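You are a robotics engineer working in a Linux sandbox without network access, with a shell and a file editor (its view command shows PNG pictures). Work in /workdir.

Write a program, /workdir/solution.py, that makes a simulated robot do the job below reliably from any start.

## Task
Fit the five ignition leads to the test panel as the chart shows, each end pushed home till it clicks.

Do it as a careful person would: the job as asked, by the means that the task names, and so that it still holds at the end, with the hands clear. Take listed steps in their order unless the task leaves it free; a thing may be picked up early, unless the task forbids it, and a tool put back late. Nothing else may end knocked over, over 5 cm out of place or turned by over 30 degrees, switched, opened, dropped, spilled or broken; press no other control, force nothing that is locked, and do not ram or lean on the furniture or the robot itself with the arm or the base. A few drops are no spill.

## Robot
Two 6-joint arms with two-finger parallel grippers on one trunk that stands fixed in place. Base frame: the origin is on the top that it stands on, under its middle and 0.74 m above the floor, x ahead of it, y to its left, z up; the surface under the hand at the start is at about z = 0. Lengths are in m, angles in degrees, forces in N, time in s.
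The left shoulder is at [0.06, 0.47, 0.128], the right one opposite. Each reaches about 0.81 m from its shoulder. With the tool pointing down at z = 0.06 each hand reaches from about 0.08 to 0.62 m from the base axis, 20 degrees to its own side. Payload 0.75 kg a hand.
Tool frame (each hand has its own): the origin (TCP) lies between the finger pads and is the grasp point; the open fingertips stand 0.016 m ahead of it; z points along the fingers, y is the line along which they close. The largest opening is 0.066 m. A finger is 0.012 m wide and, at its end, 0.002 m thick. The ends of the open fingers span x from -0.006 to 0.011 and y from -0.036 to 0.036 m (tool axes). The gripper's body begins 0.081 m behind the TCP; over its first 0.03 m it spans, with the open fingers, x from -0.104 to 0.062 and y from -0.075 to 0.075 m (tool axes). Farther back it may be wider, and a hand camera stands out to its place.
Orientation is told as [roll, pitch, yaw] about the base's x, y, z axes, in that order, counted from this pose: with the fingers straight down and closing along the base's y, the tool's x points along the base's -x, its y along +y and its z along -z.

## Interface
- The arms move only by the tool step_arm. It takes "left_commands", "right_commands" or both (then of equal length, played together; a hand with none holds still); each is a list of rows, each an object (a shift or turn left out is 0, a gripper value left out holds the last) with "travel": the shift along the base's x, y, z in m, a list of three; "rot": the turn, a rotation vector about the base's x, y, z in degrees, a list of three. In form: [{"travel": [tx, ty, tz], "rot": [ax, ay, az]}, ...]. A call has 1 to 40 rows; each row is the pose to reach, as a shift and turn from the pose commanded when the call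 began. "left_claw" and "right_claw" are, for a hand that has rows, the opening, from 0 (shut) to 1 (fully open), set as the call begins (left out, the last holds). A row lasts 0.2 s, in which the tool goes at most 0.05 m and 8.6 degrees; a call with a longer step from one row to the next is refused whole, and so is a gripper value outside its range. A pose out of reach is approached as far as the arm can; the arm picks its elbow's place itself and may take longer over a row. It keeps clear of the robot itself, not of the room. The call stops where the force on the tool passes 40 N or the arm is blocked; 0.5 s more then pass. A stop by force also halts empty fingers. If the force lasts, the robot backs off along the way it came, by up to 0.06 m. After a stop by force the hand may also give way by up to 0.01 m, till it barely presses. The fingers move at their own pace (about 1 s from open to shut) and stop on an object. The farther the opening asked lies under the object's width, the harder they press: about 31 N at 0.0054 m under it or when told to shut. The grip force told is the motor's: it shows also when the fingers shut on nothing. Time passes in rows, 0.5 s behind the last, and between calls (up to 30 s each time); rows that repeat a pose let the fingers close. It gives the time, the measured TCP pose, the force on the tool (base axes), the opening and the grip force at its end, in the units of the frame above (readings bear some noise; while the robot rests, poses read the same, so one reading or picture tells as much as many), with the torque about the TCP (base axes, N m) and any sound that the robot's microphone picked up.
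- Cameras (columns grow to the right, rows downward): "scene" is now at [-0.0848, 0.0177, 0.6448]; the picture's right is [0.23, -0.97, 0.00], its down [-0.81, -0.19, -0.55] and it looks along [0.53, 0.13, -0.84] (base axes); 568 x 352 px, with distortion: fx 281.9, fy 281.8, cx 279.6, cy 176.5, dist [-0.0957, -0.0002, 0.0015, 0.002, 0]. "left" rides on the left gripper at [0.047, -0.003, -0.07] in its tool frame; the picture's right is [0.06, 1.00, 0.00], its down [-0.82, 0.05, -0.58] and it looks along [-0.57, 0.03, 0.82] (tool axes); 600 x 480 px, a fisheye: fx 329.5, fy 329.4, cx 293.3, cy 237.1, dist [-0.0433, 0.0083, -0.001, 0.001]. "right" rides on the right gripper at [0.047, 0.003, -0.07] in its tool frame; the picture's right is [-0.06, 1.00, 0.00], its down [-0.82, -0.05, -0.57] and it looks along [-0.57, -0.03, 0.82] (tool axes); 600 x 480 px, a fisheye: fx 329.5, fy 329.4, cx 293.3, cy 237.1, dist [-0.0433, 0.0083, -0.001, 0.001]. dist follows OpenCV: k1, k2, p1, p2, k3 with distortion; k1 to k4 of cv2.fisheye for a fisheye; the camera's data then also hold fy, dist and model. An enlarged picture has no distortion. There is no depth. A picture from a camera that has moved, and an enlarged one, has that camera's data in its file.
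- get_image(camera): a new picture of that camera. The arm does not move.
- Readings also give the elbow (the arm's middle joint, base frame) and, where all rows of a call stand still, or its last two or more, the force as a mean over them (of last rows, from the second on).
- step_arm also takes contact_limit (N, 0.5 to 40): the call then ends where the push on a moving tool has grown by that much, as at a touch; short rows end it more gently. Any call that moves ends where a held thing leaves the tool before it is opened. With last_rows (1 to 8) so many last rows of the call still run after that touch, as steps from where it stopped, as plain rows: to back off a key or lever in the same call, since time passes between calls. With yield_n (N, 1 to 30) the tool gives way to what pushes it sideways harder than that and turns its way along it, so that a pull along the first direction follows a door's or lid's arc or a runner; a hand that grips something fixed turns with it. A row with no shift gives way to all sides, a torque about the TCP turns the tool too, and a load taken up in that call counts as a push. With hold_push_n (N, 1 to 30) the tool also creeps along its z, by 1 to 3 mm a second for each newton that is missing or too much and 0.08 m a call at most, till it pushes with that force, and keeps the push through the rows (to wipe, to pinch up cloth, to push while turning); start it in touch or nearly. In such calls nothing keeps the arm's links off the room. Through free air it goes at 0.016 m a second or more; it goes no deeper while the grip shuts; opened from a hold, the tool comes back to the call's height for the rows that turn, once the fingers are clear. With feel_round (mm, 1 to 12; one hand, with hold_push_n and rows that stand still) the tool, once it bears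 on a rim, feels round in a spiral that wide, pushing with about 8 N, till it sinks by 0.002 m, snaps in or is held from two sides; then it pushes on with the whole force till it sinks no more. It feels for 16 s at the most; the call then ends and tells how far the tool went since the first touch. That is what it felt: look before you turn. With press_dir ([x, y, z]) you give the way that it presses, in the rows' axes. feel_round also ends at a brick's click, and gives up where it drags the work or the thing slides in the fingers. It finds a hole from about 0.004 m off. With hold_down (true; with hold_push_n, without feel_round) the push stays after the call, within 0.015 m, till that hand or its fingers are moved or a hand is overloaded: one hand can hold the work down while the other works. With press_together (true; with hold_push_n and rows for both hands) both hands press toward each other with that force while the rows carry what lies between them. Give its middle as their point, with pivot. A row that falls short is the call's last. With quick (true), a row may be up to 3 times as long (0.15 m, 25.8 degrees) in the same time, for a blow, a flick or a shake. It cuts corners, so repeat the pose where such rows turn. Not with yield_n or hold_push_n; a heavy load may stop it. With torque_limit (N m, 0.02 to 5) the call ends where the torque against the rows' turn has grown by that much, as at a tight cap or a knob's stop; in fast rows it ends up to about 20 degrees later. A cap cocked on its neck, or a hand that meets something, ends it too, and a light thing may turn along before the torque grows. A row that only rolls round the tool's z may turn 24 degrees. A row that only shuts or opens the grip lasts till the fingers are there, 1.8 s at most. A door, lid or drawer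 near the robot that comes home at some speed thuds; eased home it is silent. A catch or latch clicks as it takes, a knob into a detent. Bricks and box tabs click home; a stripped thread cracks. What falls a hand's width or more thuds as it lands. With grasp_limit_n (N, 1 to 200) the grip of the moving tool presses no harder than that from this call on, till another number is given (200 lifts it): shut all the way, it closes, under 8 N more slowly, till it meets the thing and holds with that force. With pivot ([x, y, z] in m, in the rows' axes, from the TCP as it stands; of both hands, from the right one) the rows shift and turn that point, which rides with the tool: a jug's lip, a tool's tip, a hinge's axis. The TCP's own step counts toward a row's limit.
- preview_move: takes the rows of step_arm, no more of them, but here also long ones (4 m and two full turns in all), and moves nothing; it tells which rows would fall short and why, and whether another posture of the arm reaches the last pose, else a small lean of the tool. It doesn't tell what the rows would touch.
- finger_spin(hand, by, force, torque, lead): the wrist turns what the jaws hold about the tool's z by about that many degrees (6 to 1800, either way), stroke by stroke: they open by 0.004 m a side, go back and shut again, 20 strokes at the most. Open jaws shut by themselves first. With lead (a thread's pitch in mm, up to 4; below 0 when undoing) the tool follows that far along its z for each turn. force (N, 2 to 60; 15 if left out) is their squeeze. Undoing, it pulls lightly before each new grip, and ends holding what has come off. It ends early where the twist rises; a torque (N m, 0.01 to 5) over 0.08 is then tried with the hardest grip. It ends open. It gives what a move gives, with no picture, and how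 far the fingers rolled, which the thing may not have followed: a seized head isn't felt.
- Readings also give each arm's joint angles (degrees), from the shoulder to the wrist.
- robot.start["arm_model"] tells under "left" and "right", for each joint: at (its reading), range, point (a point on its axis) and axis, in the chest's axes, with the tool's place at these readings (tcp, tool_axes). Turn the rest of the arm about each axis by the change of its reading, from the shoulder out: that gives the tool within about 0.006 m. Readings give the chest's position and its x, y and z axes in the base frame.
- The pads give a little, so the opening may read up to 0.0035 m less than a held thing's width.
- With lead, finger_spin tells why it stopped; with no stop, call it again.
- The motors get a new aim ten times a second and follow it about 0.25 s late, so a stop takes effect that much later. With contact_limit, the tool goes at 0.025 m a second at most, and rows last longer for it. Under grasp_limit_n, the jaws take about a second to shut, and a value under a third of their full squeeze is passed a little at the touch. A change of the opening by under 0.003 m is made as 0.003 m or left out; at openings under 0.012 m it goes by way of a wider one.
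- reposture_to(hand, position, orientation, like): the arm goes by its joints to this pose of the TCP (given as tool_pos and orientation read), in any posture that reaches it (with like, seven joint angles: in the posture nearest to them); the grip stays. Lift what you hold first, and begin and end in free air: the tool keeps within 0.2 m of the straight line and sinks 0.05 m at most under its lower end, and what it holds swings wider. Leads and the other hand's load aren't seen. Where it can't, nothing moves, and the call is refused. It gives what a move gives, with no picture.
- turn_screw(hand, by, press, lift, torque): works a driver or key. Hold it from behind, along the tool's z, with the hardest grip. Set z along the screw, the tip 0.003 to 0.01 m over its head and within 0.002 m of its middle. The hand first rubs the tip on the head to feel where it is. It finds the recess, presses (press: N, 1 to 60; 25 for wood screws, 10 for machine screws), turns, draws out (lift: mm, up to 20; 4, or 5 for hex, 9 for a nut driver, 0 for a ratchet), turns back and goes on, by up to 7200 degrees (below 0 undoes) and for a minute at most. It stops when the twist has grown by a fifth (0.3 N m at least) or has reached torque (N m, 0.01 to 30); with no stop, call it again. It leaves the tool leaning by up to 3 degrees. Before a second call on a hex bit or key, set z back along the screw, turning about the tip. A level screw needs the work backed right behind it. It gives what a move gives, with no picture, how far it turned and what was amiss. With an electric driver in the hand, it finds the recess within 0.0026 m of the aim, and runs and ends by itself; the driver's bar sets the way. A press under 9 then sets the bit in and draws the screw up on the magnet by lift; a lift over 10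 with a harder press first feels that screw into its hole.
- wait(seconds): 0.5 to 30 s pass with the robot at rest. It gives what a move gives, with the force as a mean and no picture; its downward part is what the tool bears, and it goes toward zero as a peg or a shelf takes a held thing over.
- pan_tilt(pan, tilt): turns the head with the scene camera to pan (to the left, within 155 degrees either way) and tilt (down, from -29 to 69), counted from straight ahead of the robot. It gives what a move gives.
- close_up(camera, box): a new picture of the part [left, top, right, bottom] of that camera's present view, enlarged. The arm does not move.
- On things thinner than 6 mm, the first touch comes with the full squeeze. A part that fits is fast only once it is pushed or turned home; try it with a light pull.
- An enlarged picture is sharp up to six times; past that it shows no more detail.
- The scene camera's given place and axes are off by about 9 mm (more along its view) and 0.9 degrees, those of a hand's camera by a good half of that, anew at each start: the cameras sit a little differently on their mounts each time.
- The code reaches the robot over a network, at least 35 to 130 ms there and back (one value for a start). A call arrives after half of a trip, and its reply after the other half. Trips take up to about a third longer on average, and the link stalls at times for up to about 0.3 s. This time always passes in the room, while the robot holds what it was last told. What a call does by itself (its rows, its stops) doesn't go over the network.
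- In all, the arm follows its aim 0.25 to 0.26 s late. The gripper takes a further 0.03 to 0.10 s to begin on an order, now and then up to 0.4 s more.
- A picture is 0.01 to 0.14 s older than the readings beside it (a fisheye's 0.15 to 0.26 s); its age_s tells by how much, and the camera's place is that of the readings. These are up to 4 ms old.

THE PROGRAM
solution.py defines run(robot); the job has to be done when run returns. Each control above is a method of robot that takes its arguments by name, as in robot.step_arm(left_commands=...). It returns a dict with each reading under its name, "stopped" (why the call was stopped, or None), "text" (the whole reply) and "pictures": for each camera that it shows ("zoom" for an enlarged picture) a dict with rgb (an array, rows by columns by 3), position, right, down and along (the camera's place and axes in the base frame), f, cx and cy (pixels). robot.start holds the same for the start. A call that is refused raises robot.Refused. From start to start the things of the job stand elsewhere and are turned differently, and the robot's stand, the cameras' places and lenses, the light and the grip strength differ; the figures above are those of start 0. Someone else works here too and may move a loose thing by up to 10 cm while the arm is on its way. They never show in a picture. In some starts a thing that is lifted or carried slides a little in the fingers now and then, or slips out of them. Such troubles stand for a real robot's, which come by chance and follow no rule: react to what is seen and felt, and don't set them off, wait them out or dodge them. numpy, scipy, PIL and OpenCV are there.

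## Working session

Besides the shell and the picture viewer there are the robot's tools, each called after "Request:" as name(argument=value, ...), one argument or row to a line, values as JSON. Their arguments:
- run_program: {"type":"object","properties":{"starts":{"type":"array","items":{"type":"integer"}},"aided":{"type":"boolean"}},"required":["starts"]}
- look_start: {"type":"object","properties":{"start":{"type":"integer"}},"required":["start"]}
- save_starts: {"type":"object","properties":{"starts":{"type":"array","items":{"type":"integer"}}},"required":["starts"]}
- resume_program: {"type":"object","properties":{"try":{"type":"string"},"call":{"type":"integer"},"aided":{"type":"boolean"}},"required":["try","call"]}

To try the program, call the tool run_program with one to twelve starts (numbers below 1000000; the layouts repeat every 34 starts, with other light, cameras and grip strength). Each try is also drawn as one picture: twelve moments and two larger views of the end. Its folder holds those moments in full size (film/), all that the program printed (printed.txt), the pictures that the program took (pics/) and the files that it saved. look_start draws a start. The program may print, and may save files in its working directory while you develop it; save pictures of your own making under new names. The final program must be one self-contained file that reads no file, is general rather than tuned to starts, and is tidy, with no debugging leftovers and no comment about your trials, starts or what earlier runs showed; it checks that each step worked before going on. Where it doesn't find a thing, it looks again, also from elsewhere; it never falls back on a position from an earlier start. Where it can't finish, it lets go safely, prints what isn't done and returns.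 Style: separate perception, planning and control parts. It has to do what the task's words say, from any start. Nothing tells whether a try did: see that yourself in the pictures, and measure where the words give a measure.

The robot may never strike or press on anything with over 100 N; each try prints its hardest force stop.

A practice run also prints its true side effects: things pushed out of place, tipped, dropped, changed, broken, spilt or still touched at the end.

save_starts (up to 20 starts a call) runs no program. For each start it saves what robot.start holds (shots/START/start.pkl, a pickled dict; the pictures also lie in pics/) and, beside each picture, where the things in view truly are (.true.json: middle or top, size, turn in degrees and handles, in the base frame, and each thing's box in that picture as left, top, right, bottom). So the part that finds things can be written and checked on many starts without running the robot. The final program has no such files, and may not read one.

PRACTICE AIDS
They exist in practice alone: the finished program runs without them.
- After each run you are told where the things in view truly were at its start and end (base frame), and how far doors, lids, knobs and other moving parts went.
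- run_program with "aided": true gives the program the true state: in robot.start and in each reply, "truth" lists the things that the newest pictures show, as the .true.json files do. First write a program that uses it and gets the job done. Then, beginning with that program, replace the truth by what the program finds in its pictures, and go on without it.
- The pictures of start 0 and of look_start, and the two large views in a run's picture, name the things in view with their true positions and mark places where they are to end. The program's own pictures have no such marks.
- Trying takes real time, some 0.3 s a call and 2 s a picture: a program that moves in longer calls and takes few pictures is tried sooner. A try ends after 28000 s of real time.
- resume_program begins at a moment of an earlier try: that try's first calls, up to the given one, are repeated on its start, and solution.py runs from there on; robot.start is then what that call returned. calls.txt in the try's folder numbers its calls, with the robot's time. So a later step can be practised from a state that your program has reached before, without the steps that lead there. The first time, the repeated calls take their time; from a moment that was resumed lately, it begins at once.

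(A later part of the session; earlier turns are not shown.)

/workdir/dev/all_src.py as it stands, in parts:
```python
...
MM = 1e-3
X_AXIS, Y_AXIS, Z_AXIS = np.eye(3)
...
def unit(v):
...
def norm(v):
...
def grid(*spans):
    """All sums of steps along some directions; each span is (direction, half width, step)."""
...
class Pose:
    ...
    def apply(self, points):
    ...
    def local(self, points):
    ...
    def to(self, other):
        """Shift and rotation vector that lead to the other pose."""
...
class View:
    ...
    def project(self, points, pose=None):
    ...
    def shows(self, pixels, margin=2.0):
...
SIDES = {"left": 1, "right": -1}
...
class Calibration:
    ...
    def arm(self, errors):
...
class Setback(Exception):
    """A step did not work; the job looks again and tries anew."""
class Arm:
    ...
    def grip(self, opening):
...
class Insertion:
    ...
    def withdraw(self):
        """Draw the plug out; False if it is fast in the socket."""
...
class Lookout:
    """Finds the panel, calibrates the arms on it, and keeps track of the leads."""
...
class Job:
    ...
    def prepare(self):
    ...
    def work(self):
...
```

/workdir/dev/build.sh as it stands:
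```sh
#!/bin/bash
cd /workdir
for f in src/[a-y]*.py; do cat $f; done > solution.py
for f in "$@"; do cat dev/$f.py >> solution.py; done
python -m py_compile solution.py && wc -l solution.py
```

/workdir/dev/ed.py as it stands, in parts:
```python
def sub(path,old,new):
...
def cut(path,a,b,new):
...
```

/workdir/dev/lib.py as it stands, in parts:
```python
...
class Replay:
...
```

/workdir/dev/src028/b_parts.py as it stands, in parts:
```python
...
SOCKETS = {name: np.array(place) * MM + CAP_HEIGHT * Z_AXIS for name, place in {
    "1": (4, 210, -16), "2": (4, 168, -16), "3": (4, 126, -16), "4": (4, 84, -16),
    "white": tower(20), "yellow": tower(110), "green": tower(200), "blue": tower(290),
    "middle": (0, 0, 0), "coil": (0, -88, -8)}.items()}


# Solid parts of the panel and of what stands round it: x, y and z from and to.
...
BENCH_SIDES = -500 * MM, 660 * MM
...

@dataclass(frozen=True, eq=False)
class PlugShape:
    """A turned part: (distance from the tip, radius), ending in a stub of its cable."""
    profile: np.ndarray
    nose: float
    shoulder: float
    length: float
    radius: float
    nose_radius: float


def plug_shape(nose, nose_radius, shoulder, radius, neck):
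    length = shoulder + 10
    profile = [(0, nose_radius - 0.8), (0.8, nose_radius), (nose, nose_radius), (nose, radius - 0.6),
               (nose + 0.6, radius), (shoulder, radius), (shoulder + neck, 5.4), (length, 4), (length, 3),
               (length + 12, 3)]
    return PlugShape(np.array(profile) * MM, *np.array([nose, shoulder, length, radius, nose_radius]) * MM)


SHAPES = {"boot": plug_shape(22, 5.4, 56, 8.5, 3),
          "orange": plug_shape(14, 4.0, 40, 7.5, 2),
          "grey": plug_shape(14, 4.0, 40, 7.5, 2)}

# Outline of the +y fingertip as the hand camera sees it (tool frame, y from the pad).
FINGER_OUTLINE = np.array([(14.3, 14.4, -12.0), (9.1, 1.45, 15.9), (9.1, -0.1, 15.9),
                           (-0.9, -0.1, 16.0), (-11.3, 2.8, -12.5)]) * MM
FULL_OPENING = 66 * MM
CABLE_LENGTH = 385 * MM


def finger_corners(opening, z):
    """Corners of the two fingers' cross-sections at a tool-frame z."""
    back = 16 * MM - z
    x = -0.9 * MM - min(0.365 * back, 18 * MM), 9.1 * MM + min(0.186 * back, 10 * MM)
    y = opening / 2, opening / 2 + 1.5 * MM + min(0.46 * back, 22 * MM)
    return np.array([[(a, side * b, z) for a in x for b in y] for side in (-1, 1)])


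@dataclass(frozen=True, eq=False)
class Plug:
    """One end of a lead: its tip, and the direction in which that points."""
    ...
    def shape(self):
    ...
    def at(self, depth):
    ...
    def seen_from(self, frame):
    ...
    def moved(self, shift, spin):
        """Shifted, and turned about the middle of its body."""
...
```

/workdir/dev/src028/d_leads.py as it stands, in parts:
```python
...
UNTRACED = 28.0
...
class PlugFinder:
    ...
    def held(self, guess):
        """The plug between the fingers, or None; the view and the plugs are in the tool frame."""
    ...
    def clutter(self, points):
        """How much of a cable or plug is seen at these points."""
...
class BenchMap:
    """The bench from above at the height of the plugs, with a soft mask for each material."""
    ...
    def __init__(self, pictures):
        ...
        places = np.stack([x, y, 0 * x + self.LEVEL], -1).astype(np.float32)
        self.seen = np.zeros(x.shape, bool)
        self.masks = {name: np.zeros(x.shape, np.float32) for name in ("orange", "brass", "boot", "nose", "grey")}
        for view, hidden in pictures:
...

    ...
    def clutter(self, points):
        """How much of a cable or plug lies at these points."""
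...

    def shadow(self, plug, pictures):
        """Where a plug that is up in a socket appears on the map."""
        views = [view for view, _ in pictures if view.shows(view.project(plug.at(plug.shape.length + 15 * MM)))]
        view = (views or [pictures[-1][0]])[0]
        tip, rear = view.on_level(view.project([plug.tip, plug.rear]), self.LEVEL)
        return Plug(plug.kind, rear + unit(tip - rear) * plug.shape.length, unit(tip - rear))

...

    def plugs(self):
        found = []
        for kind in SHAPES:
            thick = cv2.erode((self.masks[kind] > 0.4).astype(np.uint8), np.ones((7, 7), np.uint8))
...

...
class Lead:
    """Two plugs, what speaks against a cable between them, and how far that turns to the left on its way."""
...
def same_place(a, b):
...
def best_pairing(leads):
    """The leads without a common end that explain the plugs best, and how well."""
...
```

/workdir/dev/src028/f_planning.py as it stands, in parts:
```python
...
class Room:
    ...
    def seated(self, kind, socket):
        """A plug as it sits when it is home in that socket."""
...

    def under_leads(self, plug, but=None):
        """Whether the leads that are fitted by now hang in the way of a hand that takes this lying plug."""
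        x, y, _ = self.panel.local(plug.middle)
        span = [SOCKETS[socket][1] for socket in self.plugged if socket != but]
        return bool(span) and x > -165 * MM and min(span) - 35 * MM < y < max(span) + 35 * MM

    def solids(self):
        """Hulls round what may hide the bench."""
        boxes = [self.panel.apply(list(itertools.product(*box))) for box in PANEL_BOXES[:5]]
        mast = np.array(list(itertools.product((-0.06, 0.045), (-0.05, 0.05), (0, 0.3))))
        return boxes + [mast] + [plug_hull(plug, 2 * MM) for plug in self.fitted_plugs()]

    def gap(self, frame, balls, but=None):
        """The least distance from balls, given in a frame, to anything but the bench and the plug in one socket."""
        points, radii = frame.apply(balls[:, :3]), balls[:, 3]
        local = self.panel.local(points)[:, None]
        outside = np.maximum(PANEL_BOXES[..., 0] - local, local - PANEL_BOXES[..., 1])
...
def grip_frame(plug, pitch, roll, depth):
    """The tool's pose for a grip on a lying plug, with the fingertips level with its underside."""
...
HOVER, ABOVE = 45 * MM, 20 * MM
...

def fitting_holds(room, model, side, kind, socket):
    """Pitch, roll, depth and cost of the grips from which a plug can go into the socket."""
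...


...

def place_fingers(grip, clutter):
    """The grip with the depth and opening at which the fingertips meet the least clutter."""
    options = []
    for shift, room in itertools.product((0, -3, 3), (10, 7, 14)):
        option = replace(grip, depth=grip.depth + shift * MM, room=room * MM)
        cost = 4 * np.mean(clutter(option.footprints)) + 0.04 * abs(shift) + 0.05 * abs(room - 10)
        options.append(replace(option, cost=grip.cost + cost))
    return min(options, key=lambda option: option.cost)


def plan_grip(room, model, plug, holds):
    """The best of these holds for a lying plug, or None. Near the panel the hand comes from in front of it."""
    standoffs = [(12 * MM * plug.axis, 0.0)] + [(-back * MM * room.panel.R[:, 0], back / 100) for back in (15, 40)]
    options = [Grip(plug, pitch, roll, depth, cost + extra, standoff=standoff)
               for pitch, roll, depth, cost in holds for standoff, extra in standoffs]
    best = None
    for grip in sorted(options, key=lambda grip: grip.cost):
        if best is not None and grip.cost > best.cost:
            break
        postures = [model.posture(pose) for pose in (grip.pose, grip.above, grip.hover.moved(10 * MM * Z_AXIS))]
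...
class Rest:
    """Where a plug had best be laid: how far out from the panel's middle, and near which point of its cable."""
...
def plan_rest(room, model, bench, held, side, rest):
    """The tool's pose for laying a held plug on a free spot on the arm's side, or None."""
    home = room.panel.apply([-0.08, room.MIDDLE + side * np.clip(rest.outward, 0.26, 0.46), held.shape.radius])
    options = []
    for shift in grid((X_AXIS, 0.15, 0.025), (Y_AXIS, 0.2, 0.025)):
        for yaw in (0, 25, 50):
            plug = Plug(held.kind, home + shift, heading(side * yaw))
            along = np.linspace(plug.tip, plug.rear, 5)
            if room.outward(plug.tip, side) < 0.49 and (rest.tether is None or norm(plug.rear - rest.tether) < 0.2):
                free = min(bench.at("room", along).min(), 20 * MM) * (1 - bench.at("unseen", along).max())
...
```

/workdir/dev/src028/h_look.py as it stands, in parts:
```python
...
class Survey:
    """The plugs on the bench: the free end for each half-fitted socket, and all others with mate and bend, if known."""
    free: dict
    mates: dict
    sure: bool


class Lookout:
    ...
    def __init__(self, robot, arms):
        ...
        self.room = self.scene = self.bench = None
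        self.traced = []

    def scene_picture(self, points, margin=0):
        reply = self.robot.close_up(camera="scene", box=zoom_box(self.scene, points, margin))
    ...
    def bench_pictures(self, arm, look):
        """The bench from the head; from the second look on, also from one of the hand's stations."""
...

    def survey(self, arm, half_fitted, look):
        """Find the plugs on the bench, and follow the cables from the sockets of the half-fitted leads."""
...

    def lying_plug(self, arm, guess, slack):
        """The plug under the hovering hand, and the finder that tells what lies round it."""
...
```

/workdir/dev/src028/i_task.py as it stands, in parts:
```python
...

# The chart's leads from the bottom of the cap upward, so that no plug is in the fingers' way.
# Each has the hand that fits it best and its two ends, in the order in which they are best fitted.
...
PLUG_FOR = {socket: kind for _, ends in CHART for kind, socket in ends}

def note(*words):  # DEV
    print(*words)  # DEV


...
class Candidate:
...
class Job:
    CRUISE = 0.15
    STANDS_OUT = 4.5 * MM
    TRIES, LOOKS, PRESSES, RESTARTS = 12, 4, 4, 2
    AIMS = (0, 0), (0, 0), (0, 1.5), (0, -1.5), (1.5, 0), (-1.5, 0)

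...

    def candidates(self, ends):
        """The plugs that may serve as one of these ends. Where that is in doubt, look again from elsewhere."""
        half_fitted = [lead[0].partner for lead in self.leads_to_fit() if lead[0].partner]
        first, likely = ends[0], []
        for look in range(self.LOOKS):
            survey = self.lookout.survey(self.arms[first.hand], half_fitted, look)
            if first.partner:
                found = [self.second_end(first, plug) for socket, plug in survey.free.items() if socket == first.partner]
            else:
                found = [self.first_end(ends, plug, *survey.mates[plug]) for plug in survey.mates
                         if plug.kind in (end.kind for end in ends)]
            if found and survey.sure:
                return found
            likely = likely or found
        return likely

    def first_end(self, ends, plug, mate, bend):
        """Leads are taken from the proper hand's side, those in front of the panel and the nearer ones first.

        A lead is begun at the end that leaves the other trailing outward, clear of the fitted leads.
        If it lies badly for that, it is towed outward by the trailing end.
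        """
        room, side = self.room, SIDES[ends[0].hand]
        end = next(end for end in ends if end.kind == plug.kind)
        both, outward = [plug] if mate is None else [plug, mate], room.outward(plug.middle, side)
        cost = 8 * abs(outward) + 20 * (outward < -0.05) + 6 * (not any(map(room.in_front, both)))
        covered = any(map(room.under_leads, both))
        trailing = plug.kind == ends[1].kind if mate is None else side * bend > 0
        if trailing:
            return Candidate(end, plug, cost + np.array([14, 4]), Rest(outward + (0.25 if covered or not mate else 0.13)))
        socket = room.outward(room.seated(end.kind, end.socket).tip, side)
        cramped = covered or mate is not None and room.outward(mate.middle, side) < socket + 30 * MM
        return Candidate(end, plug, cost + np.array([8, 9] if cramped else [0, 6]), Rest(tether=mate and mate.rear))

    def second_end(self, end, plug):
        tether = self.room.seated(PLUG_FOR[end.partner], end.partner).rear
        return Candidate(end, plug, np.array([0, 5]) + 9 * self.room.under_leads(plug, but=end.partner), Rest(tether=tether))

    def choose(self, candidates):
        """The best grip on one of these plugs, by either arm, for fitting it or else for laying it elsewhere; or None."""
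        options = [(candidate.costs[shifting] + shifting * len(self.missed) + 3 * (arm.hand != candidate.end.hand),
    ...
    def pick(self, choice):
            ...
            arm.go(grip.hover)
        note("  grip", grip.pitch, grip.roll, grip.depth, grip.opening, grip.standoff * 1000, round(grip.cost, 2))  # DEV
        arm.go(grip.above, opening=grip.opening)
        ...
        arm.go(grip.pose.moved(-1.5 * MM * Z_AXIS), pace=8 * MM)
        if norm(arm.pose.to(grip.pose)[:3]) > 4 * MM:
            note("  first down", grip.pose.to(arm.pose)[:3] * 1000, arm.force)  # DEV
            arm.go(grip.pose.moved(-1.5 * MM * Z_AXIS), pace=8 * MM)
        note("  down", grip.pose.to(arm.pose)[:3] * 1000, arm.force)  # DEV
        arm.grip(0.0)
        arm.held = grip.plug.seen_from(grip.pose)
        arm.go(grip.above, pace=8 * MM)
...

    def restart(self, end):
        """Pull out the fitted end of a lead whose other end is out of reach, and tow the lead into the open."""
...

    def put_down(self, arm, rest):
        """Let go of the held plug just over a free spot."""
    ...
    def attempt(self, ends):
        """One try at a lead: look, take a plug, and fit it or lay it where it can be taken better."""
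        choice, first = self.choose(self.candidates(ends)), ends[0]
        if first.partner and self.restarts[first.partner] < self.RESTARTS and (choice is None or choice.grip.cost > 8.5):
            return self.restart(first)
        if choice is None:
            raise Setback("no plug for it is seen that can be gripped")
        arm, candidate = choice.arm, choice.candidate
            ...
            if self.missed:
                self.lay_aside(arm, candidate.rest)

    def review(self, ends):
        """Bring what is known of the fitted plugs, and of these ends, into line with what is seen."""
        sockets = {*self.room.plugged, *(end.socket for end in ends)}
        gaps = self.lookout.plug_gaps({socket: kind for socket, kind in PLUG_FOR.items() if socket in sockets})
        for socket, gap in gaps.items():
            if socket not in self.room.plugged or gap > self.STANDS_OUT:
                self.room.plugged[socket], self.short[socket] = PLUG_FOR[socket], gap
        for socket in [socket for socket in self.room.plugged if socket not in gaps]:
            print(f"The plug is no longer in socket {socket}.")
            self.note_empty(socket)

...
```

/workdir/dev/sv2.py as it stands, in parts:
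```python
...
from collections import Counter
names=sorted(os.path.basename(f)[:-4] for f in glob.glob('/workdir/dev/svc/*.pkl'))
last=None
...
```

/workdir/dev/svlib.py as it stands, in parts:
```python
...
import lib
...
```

```bash
cd /workdir && cat > /tmp/e1.py <<'E'
import sys; sys.path.insert(0,'/workdir/dev')
from ed import *
# chart moves to the parts
s=open('src/i_task.py').read()
i=s.index("# The chart's leads from"); j=s.index("\n\ndef note(")
chart=s[i:j]
open('src/i_task.py','w').write(s[:i].rstrip('\n')+'\n'+s[j:])
sub('src/b_parts.py','''    "middle": (0, 0, 0), "coil": (0, -88, -8)}.items()}

''','''    "middle": (0, 0, 0), "coil": (0, -88, -8)}.items()}

'''+chart)

sub('src/d_leads.py','''        self.seen = np.zeros(x.shape, bool)
''','''        self.views = [view for view, _ in pictures]
        self.seen = np.zeros(x.shape, bool)
''')
sub('src/d_leads.py','''    def shadow(self, plug, pictures):
        """Where a plug that is up in a socket appears on the map."""
        views = [view for view, _ in pictures if view.shows(view.project(plug.at(plug.shape.length + 15 * MM)))]
        view = (views or [pictures[-1][0]])[0]
''','''    def shadow(self, plug):
        """Where a plug that is up in a socket appears on the map."""
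        views = [view for view in self.views if view.shows(view.project(plug.at(plug.shape.length + 15 * MM)))]
        view = (views or self.views[-1:])[0]
''')
sub('src/d_leads.py','''    def plugs(self):
        found = []''','''    def plugs(self):
        """Whatever looks like a lying plug, the plainest first."""
        found = []''')

f='src/f_planning.py'
cut(f,'    def under_leads(','    def solids(','''    def under_leads(self, plug, but=None):
        """Whether the fitted leads, whose loops narrow toward the robot, hang over this lying plug."""
        x, y, _ = self.panel.local(plug.middle)
        span = [SOCKETS[socket][1] for socket in self.plugged if socket != but]
        margin = 25 * MM + 0.7 * min(x + 60 * MM, 0)
        return bool(span) and x > -175 * MM and min(span) - margin < y < max(span) + margin

    def in_wake(self, plug, other, side):
        """Whether the other plug lies where this one's cable is dragged along on its way to the panel."""
        x, y, _ = self.panel.local(other.middle) - self.panel.local(plug.middle)
        return -0.25 < x < -0.03 and -0.25 < side * y < 0.06

    def on_bench(self, point, margin=0.0):
        return BENCH_SIDES[0] + margin < self.panel.local(point)[1] < BENCH_SIDES[1] - margin

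''')
cut(f,'''@dataclass(frozen=True, eq=False)
class Grip:''','def fitting_holds','''@dataclass(frozen=True, eq=False)
class Grip:
    """How the hand takes a lying plug: its lean, how far behind the tip, and from where it comes."""
    plug: Plug
    pitch: float
    roll: float
    depth: float
    cost: float
    standoff: np.ndarray
    gaps: tuple = (5 * MM, 5 * MM)     # between the plug and the open fingers, on its right and on its left

    @property
    def radius(self):
        return 5 * MM if self.depth > self.plug.shape.length else self.plug.shape.radius

    @property
    def opening(self):
        return sum(self.gaps) + 2 * self.radius

    @property
    def across(self):
        return unit(np.cross(Z_AXIS, self.plug.axis))

    @property
    def centred(self):
        """The tool's pose with the plug midway between the fingers."""
        frame = grip_frame(self.plug, self.pitch, self.roll, self.depth)
        return frame.moved(self.plug.shape.radius * abs(np.sin(np.radians(self.roll))) * Z_AXIS)

    @property
    def pose(self):
        return self.centred.moved((self.gaps[1] - self.gaps[0]) / 2 * self.across)

    @property
    def above(self):
        return self.pose.moved(ABOVE * Z_AXIS)

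    @property
    def hover(self):
        return self.pose.moved(HOVER * Z_AXIS + self.standoff)

    def footprint(self, side, gap):
        """Points where the fingertip on one side comes down, at the height of a cable."""
        middle = self.plug.at(self.depth) - (self.plug.shape.radius - 3 * MM) * Z_AXIS
        middle = middle + side * (self.radius + gap + 1.5 * MM) * self.across
        return middle + grid((self.across, 1.5 * MM, 1.5 * MM), (self.plug.axis, 7 * MM, 1.75 * MM))


''')
cut(f,'def place_fingers(','def plan_grip(','''def place_fingers(grip, clutter):
    """The grip with the depth and gaps at which the fingertips meet the least clutter.

    Where something lies close beside the plug, the finger leaves no gap and wedges in between the two.
    """

    def best_gap(option, side):
        return min((weight * np.mean(clutter(option.footprint(side, gap * MM))) + 0.05 * abs(gap - 5), gap * MM)
                   for gap, weight in ((5, 2), (3.5, 2), (7, 2), (0, 1)))

    options = []
    for shift in (0, -3, 3):
        option = replace(grip, depth=grip.depth + shift * MM)
        costs, gaps = zip(*(best_gap(option, side) for side in (-1, 1)))
        options.append(replace(option, gaps=gaps, cost=grip.cost + sum(costs) + 0.04 * abs(shift)))
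    return min(options, key=lambda option: option.cost)


''')
sub(f,'cost + extra, standoff=standoff)','cost + extra, standoff)')
sub(f,'''    """The tool's pose for laying a held plug on a free spot on the arm's side, or None."""
    home = room.panel.apply([-0.08, room.MIDDLE + side * np.clip(rest.outward, 0.26, 0.46), held.shape.radius])
''','''    """The tool's pose for laying a held plug on a free spot on the arm's side, or None.

    The farther out, the farther ahead it has to lie, because of the arm's own foot.
    """
    outward = np.clip(rest.outward, 0.26, 0.5)
    home = room.panel.apply([-0.08 + 0.6 * (outward - 0.26), room.MIDDLE + side * outward, held.shape.radius])
''')
sub(f,'''            if room.outward(plug.tip, side) < 0.49 and (rest''','''            if room.on_bench(plug.tip, 0.08) and (rest''')

f='src/h_look.py'
sub(f,'''    """The plugs on the bench: the free end for each half-fitted socket, and all others with mate and bend, if known."""
    free: dict
    mates: dict
    sure: bool
''','''    """The plugs on the bench."""
    free: dict          # the free end for each socket that holds a half-fitted lead
    mates: dict         # for each of the other plugs its mate, if known, and the bend of their cable
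    margin: float       # by how much the free ends are likelier than any others
    complete: bool      # whether as many plugs are seen as are left

    @property
    def doubtful(self):
        return self.margin < (2.5 if self.complete else 5)

    @property
    def sure(self):
        return self.margin > (6 if self.complete else 14)
''')
sub(f,'''        self.traced = []

''','''        self.traced = []        # the leads that were last seen lying with both ends
        self.untouched = []     # the plugs as they lay before the half-fitted lead was begun

''')
cut(f,'    def survey(','    def lying_plug(','''    def loose_plugs(self):
        """The plugs on the bench, of each kind no more than are left to fit."""
        left = [kind for socket, kind in PLUG_FOR.items() if socket not in self.room.plugged]
        seen = [plug for plug in self.bench.plugs() if self.room.on_bench(plug.tip)]
        return [plug for kind in SHAPES for plug in [plug for plug in seen if plug.kind == kind][:left.count(kind)]]

    def raised_ends(self, sockets):
        return {socket: self.bench.shadow(self.room.seated(PLUG_FOR[socket], socket)) for socket in sockets}

    def survey(self, arm, half_fitted, look):
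        """Find the plugs on the bench, and follow the cables from the sockets of the half-fitted leads."""
        self.bench = BenchMap(self.bench_pictures(arm, look))
        plugs, raised = self.loose_plugs(), self.raised_ends(half_fitted)
        if not raised:
            self.untouched = plugs + (self.untouched if look else [])
        options = [self.remembered(lead) if lead.ends[1] in plugs else self.dragged(lead)
                   for lead in self.bench.leads(plugs, list(raised.values()))]
        gain, leads = best_pairing(options)
        self.traced = [lead for lead in leads
                       if lead.ends[1] in plugs and (lead.cost < UNTRACED or lead.ends[1].kind == "grey")]
        hanging = {socket: lead for socket, end in raised.items() for lead in leads if lead.ends[1] is end}
        margins = [gain - best_pairing([other for other in options if other is not hanging.get(socket)])[0]
                   for socket in raised]
        free = {socket: lead.ends[0] for socket, lead in hanging.items()}
        note("survey", look, len(plugs), "plugs", [(round(lead.cost), round(lead.bend)) for lead in leads], np.round(margins, 1))  # DEV
        mates = {lead.ends[k]: (lead.ends[1 - k], (-1) ** k * lead.bend) for lead in self.traced for k in (0, 1)}
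        return Survey(free, {plug: mates.get(plug, (None, 0.0)) for plug in plugs if plug not in free.values()},
                      min(margins, default=np.inf), len(plugs) + len(self.room.plugged) == len(SOCKETS))

    def remembered(self, lead):
        """A lead whose ends have not moved is still the one that was traced before."""
        for old in self.traced:
            if all(any(same_place(end, other) for other in old.ends) for end in lead.ends) and old.cost < lead.cost:
                return Lead(lead.ends, old.cost, old.bend * (1 if same_place(lead.ends[0], old.ends[0]) else -1))
        return lead

    def dragged(self, lead):
        """The free end of a half-fitted lead has been dragged along, so a plug that has not moved is hardly it."""
        unmoved = any(same_place(lead.ends[0], plug) for plug in self.untouched)
        return replace(lead, cost=lead.cost + (10 if unmoved else -5))

    def runs_to_bench(self, arm, sockets):
        """Whether a cable from one of these sockets ends in a lying plug that has no mate on the bench."""
        single = [plug for plug, (mate, _) in self.survey(arm, [], 0).mates.items() if mate is None]
        leads = self.bench.leads(single, list(self.raised_ends(sockets).values())) if single else []
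        return any(lead.ends[1] not in single and lead.cost < UNTRACED - 6 for lead in leads)

''')

f='src/i_task.py'
cut(f,'    def candidates(','    def choose(','''    def candidates(self, ends):
        """The plugs that may serve as one of these ends. Where that is in doubt, look again from elsewhere."""
        half_fitted = [lead[0].partner for lead in self.leads_to_fit() if lead[0].partner]
        first, margin, likely = ends[0], -np.inf, []
        for look in range(self.LOOKS):
            survey = self.lookout.survey(self.arms[first.hand], half_fitted, look)
            if first.partner:
                found = [self.second_end(first, survey)] if first.partner in survey.free else []
            else:
                found = [self.first_end(ends, plug, survey) for plug in survey.mates
                         if plug.kind in (end.kind for end in ends)]
            if found and survey.sure:
                return found
            if found and survey.margin > margin:
                margin, likely = survey.margin, found
        return likely

    def first_end(self, ends, plug, survey):
        """Leads are taken from the proper hand's side: first those before the panel, and such as drag no other along.

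        A lead is begun at the end that leaves the other trailing outward, clear of the fitted leads.
        If it lies badly for that, it is towed outward by the trailing end.
        """
        room, side = self.room, SIDES[ends[0].hand]
        end = next(end for end in ends if end.kind == plug.kind)
        mate, bend = survey.mates[plug]
        both, outward = [plug] if mate is None else [plug, mate], room.outward(plug.middle, side)
        cost = (8 * abs(outward) + 20 * (outward < -0.05) + 6 * (not any(map(room.in_front, both)))
                + 2.5 * any(room.in_wake(plug, other, side) for other in survey.mates if other not in both))
        covered = any(map(room.under_leads, both))
        trailing = plug.kind == ends[1].kind if mate is None else side * bend > 0
        if trailing:
            return Candidate(end, plug, cost + np.array([14, 4]), Rest(outward + (0.25 if covered or not mate else 0.13)))
        socket = room.outward(room.seated(end.kind, end.socket).tip, side)
        cramped = covered or mate is not None and room.outward(mate.middle, side) < socket + 30 * MM
        return Candidate(end, plug, cost + np.array([8, 9] if cramped else [0, 6]), Rest(tether=mate and mate.rear))

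    def second_end(self, end, survey):
        plug = survey.free[end.partner]
        cost = 4 * self.room.under_leads(plug, but=end.partner) + self.HOPELESS * survey.doubtful
        return Candidate(end, plug, cost + np.array([0, 5]), self.tethered(end))

    def tethered(self, end):
        return Rest(tether=self.room.seated(PLUG_FOR[end.partner], end.partner).rear)

''')
sub(f,'''    STANDS_OUT = 4.5 * MM
''','''    STANDS_OUT = 4.5 * MM
    HOPELESS = 8.5     # the cost of a second end beyond which its lead is better begun anew
''')
cut(f,'''        if norm(arm.pose.to(grip.pose)[:3]) > 4 * MM:''','''        note("  down"''','')
sub(f,'grip.plug.seen_from(grip.pose)','grip.plug.seen_from(grip.centred)')
sub(f,'grip.depth, grip.opening, grip.standoff','grip.depth, np.array(grip.gaps) * 1000, grip.standoff')
cut(f,'    def restart(','    def put_down(','''    def unplug(self, arm, socket, rest):
        """Pull a plug out of its socket and lay it down."""
        self.restarts[socket] += 1
        insertion, = self.retakes(socket, [arm])
        note(arm.hand, "UNPLUG", socket, insertion.fit.roll)  # DEV
        try:
            self.retake(insertion, self.short.get(socket, 0.0))
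            if not insertion.withdraw():
                raise Setback(f"the plug does not come out of socket {socket}")
        except Setback:
            self.leave(insertion)
            raise
        self.note_empty(socket)
        arm.held, self.missed, self.lookout.untouched = insertion.held, [], []
        self.lay_aside(arm, rest)

''')
cut(f,'        choice, first = self.choose(','        if choice is None:\n            raise','''        choice, first = self.choose(self.candidates(ends)), ends[0]
        hopeless = choice is None or choice.grip.cost > self.HOPELESS
        if hopeless and first.partner and self.restarts[first.partner] < self.RESTARTS:
            return self.unplug(self.arms[first.hand], first.partner, Rest(outward=np.inf))
''')
sub(f,'''                self.lay_aside(arm, candidate.rest)

''','''                self.lay_aside(arm, candidate.rest)
        if first.partner and first.socket in self.room.plugged and self.leads_to_fit():
            self.check_wiring(arm, first)

    def check_wiring(self, arm, end):
        """Take a second end out again if it turns out to belong to another lead."""
        if self.lookout.runs_to_bench(arm, [end.socket, end.partner]):
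            print(f"Sockets {end.partner} and {end.socket} seem to hold two different leads.")
            if self.restarts[end.socket] < self.RESTARTS:
                self.unplug(arm, end.socket, self.tethered(end))

''')
sub(f,'''        """One try at a lead: look, take a plug, and fit it or lay it where it can be taken better."""''','''        """One try at a lead: look, take a plug, and fit it or lay it where it can be taken better.

        A half-fitted lead whose free end cannot be told or taken is pulled out and towed into the open.
        """''')
E
python /tmp/e1.py && dev/build.sh logproxy && sed -n 1,30p src/b_parts.py && head -12 src/i_task.py && cat dev/jump.py dev/jump.sh dev/logproxy.py
```

```text
2225 solution.py
# ======================================================================================
# The parts: their shapes, and what the chart asks for
# ======================================================================================


def tower(angle):
    return 0.0, 31 * np.cos(np.radians(angle)), 31 * np.sin(np.radians(angle))


# Panel frame: origin on the bench under the mouth of the middle tower, x into the sockets.
CAP_HEIGHT = 80 * MM
SOCKETS = {name: np.array(place) * MM + CAP_HEIGHT * Z_AXIS for name, place in {
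    "1": (4, 210, -16), "2": (4, 168, -16), "3": (4, 126, -16), "4": (4, 84, -16),
    "white": tower(20), "yellow": tower(110), "green": tower(200), "blue": tower(290),
    "middle": (0, 0, 0), "coil": (0, -88, -8)}.items()}

# The chart's leads from the bottom of the cap upward, so that no plug is in the fingers' way.
# Each has the hand that fits it best and its two ends, in the order in which they are best fitted.
CHART = [("left", (("boot", "2"), ("orange", "blue"))),
         ("right", (("orange", "green"), ("boot", "4"))),
         ("right", (("grey", "coil"), ("grey", "middle"))),
         ("left", (("boot", "1"), ("orange", "white"))),
         ("left", (("boot", "3"), ("orange", "yellow")))]
PLUG_FOR = {socket: kind for _, ends in CHART for kind, socket in ends}

# Solid parts of the panel and of what stands round it: x, y and z from and to.
PANEL_BOXES = np.array([
    (13, 103, -135, 254, 0, 7),         # foot plate
    (4, 44, 60, 236, 42, 97),           # block with the spark plugs
    (0, 44, -45, 45, 35, 125),          # distributor cap
# ======================================================================================
# The job
# ======================================================================================


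def note(*words):  # DEV
    print(*words)  # DEV


@dataclass
class End:
    """A plug that is to be fitted; partner is the socket that holds the lead's other end already, if any."""


_prepare=Job.prepare
def _prep(self):
    """replay the logged calibration, then go on live from the resumed moment with a given set of fitted plugs"""
    run,call,plugged=JUMP
    R=_P._r; _prepare(self); R.i=R.stop
    for arm in self.arms.values():
        arm.take([r for n,k,r in R.log[:call+1] if n=='step_arm'][-1]); arm.aim=arm.angles; arm.slack=np.zeros(6)
    for s in plugged.split(): self.room.plugged[s]=PLUG_FOR[s]
Job.prepare=_prep
#!/bin/bash
# jump.sh RUN CALL "plugged"
cd /workdir; echo "RESUME=('$1',$2); JUMP=('$1',$2,'$3')" > dev/_j.py; dev/build.sh logproxy resume jump _j


import pickle as _pickle, traceback as _tb, time as _time
np.set_printoptions(precision=1,suppress=True,linewidth=200)
class _Proxy:
    def __init__(s,robot):
        s._r=robot; s.Refused=robot.Refused; s.start=robot.start; s.log=[('start',{},s._pack(robot.start))]; s.inside=0
    def _pack(s,r):
        r=dict(r); r['pictures']={c:{k:v for k,v in p.items() if k!='rgb'} for c,p in r.get('pictures',{}).items()}
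        return r
    def __getattr__(s,name):
        def f(**k):
            t=_time.time(); r=getattr(s._r,name)(**k); s.inside+=_time.time()-t; s.log.append((name,k,s._pack(r)))
            if len(s.log)%40==0: _pickle.dump(s.log,open('log.pkl','wb'))
            return r
        return f
_run=run
_P=None
_LINES=open('notes.txt','w',buffering=1)
def note(*words):
    print('[%d]'%(len(_P.log)-1),*[round(w,4) if isinstance(w,float) else w for w in words],file=_LINES)
def run(robot):
    global _P
    _P=_Proxy(robot); t=_time.time()
    try: _run(_P)
    except Exception:
        print(_tb.format_exc()[-700:]); note(_tb.format_exc())
    finally:
        _pickle.dump(_P.log,open('log.pkl','wb')); print('real %.0f s, in calls %.0f s, cpu %.0f s'%(_time.time()-t,_P.inside,_time.process_time()))
```

```bash
cd /workdir/dev && cat dump.py; cat > sv3.py <<'E'
from svlib import *
import lib
lib.note=lambda *w: print('   ',*w)
def go(names,check=None):
    L=Lookout(None,{})
    for name in names:
        P,room,look=load_sv('028_start'+name); L.room=room; L.bench_pictures=lambda arm,look:P
        print(name)
        s=L.survey(None,half_of(room),look)
        print('      ',{k:room.panel.local(p.tip)[:2]*1000 for k,p in s.free.items()},'sure',s.sure,'doubt',s.doubtful)
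        if check and name in check: print('      crossed',L.runs_to_bench(None,check[name]))
go(['36_031','36_058','36_062','36_096','36_121','36_125','36_213','36_240','36_266'],{'36_266':['1','white'],'36_096':['2','blue'],'36_213':['coil','middle']})
go(['49_217','49_246','49_250'])
E
python sv3.py
```

```text
import sys; sys.path.insert(0,'/workdir/dev')
from lib import *
import lib
lib.note=lambda *a:None
# replays runs and saves every survey's pictures, for work on the survey without the robot
os.makedirs('/workdir/dev/sv',exist_ok=True)
_bp=Lookout.bench_pictures
for run in sys.argv[1:]:
    R=Replay(run); job=Job(R)
    def bp(self,arm,look):
        P=_bp(self,arm,look)
        pickle.dump(dict(pics=[({k:v for k,v in dict(v.picture).items() if k!='rgb'},v.pose.p,v.pose.R,cv2.imencode('.png',h)[1]) for v,h in P],panel=(self.room.panel.p,self.room.panel.R),plugged=dict(self.room.plugged),look=look),open(f'/workdir/dev/sv/{run}_{R.i:03d}.pkl','wb'))
        return P
    Lookout.bench_pictures=bp
    try: job.prepare(); job.work()
    except (Done,Setback) as e: print(e)
    print(run,R.i,len(R.log))
36_031
    survey 0 8 plugs [(8, -2), (12, -3), (9, -3)] []
       {} sure True doubt False
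36_058
    survey 0 7 plugs [(12, -3), (9, -3), (23, 3)] [8.]
       {'2': array([-68.89, 376.91])} sure False doubt False
36_062
    survey 1 7 plugs [(4, -3), (12, -3), (-2, 2)] [24.1]
       {'2': array([-68.44, 380.88])} sure True doubt False
36_096
    survey 0 6 plugs [(12, -3), (4, -3)] []
       {} sure True doubt False
    survey 0 6 plugs [(12, -3), (4, -3)] []
      crossed False
36_121
    survey 0 6 plugs [(4, -3), (23, -3), (7, 3)] [5.]
       {'green': array([ -34.92, -134.  ])} sure False doubt False
36_125
    survey 1 6 plugs [(2, -3), (4, -3), (2, 3)] [26.]
       {'green': array([ -35.27, -134.78])} sure True doubt False
36_213
    survey 0 3 plugs [(4, -3)] []
       {} sure True doubt False
    survey 0 3 plugs [(4, -3)] []
      crossed False
36_240
    survey 0 2 plugs [(20, 3)] [2.9]
       {'1': array([109.59, 305.96])} sure False doubt True
36_266
    survey 0 1 plugs [] []
       {} sure True doubt False
    survey 0 1 plugs [] []
      crossed True
49_217
    survey 0 4 plugs [(3, -3), (2, -4)] []
       {} sure True doubt False
49_246
    survey 0 3 plugs [(2, -4), (-1, 3)] [17.1]
       {'1': array([ 15.52, 395.79])} sure True doubt False
49_250
    survey 1 3 plugs [(2, -4), (-3, 3)] [17.3]
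       {'1': array([ 15.68, 396.  ])} sure True doubt False
```

```bash
cd /workdir && sed -i 's/(10 if unmoved else -5)/(20 if unmoved else -5)/' src/h_look.py && dev/build.sh logproxy && cd dev && cat > smoke.py <<'E'
import sys; sys.path.insert(0,'/workdir/dev')
from lib import *
import lib
R=Replay(sys.argv[1],int(sys.argv[2])); job=Job(R)
lib.note=lambda *w: print(R.i,*w) if w[0] in('left','right','survey','  grip','SETBACK') else None
try: job.prepare(); job.work()
except (Done,Setback) as e: print(e)
E
(python smoke.py 028_start44 90 &  python smoke.py 028_start40 90; wait) 2>&1 | cut -c1-150; cp -r ../src src029
```

```text
2225 solution.py
6 left mount None
8 left mount [-4.57 -0.12  5.84]
20 right mount [-1.25 -0.74  4.16]
33 survey 0 9 plugs [(5, -3), (7, -3), (3, -3), (2, -3)] []
33 left boot 2 [-24.15 224.99   8.5 ] -7  1.4
35   grip 26 0 0.044 [5. 5.] [11.89 -1.65  0.03] 0.0
65 survey 0 8 plugs [(7, -3), (2, -3), (3, -3), (1, 3)] [29.6]
65 left orange blue [-28.02 283.16   7.5 ] 33  0.4
67   grip 33 0 0.031 [5. 5.] [10.13  6.43 -0.15] 0.39

6 left mount [-0.8   4.94  1.25]
18 right mount [ 2.32  6.64 -2.19]
31 survey 0 10 plugs [(3, -3), (2, -3), (4, -3), (2, -3), (7, 3)] []
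31 left boot 2 [-49.58 289.29   8.5 ] 20  7.8
33   grip 26 0 0.044 [5. 5.] [11.28  4.09  0.02] 0.0
57 survey 0 9 plugs [(2, -3), (4, -3), (2, -3), (-1, 2), (7, 3)] [32.2]
57 left orange blue [-75.88 328.15   7.5 ] 48  0.0
59   grip 26 0 0.031 [5. 5.] [7.93 9.01 0.2 ] 0.01
85 survey 0 7 plugs [(3, -3), (2, -3), (7, 3)] []
DIVERGED at 87 step_arm close_up
```

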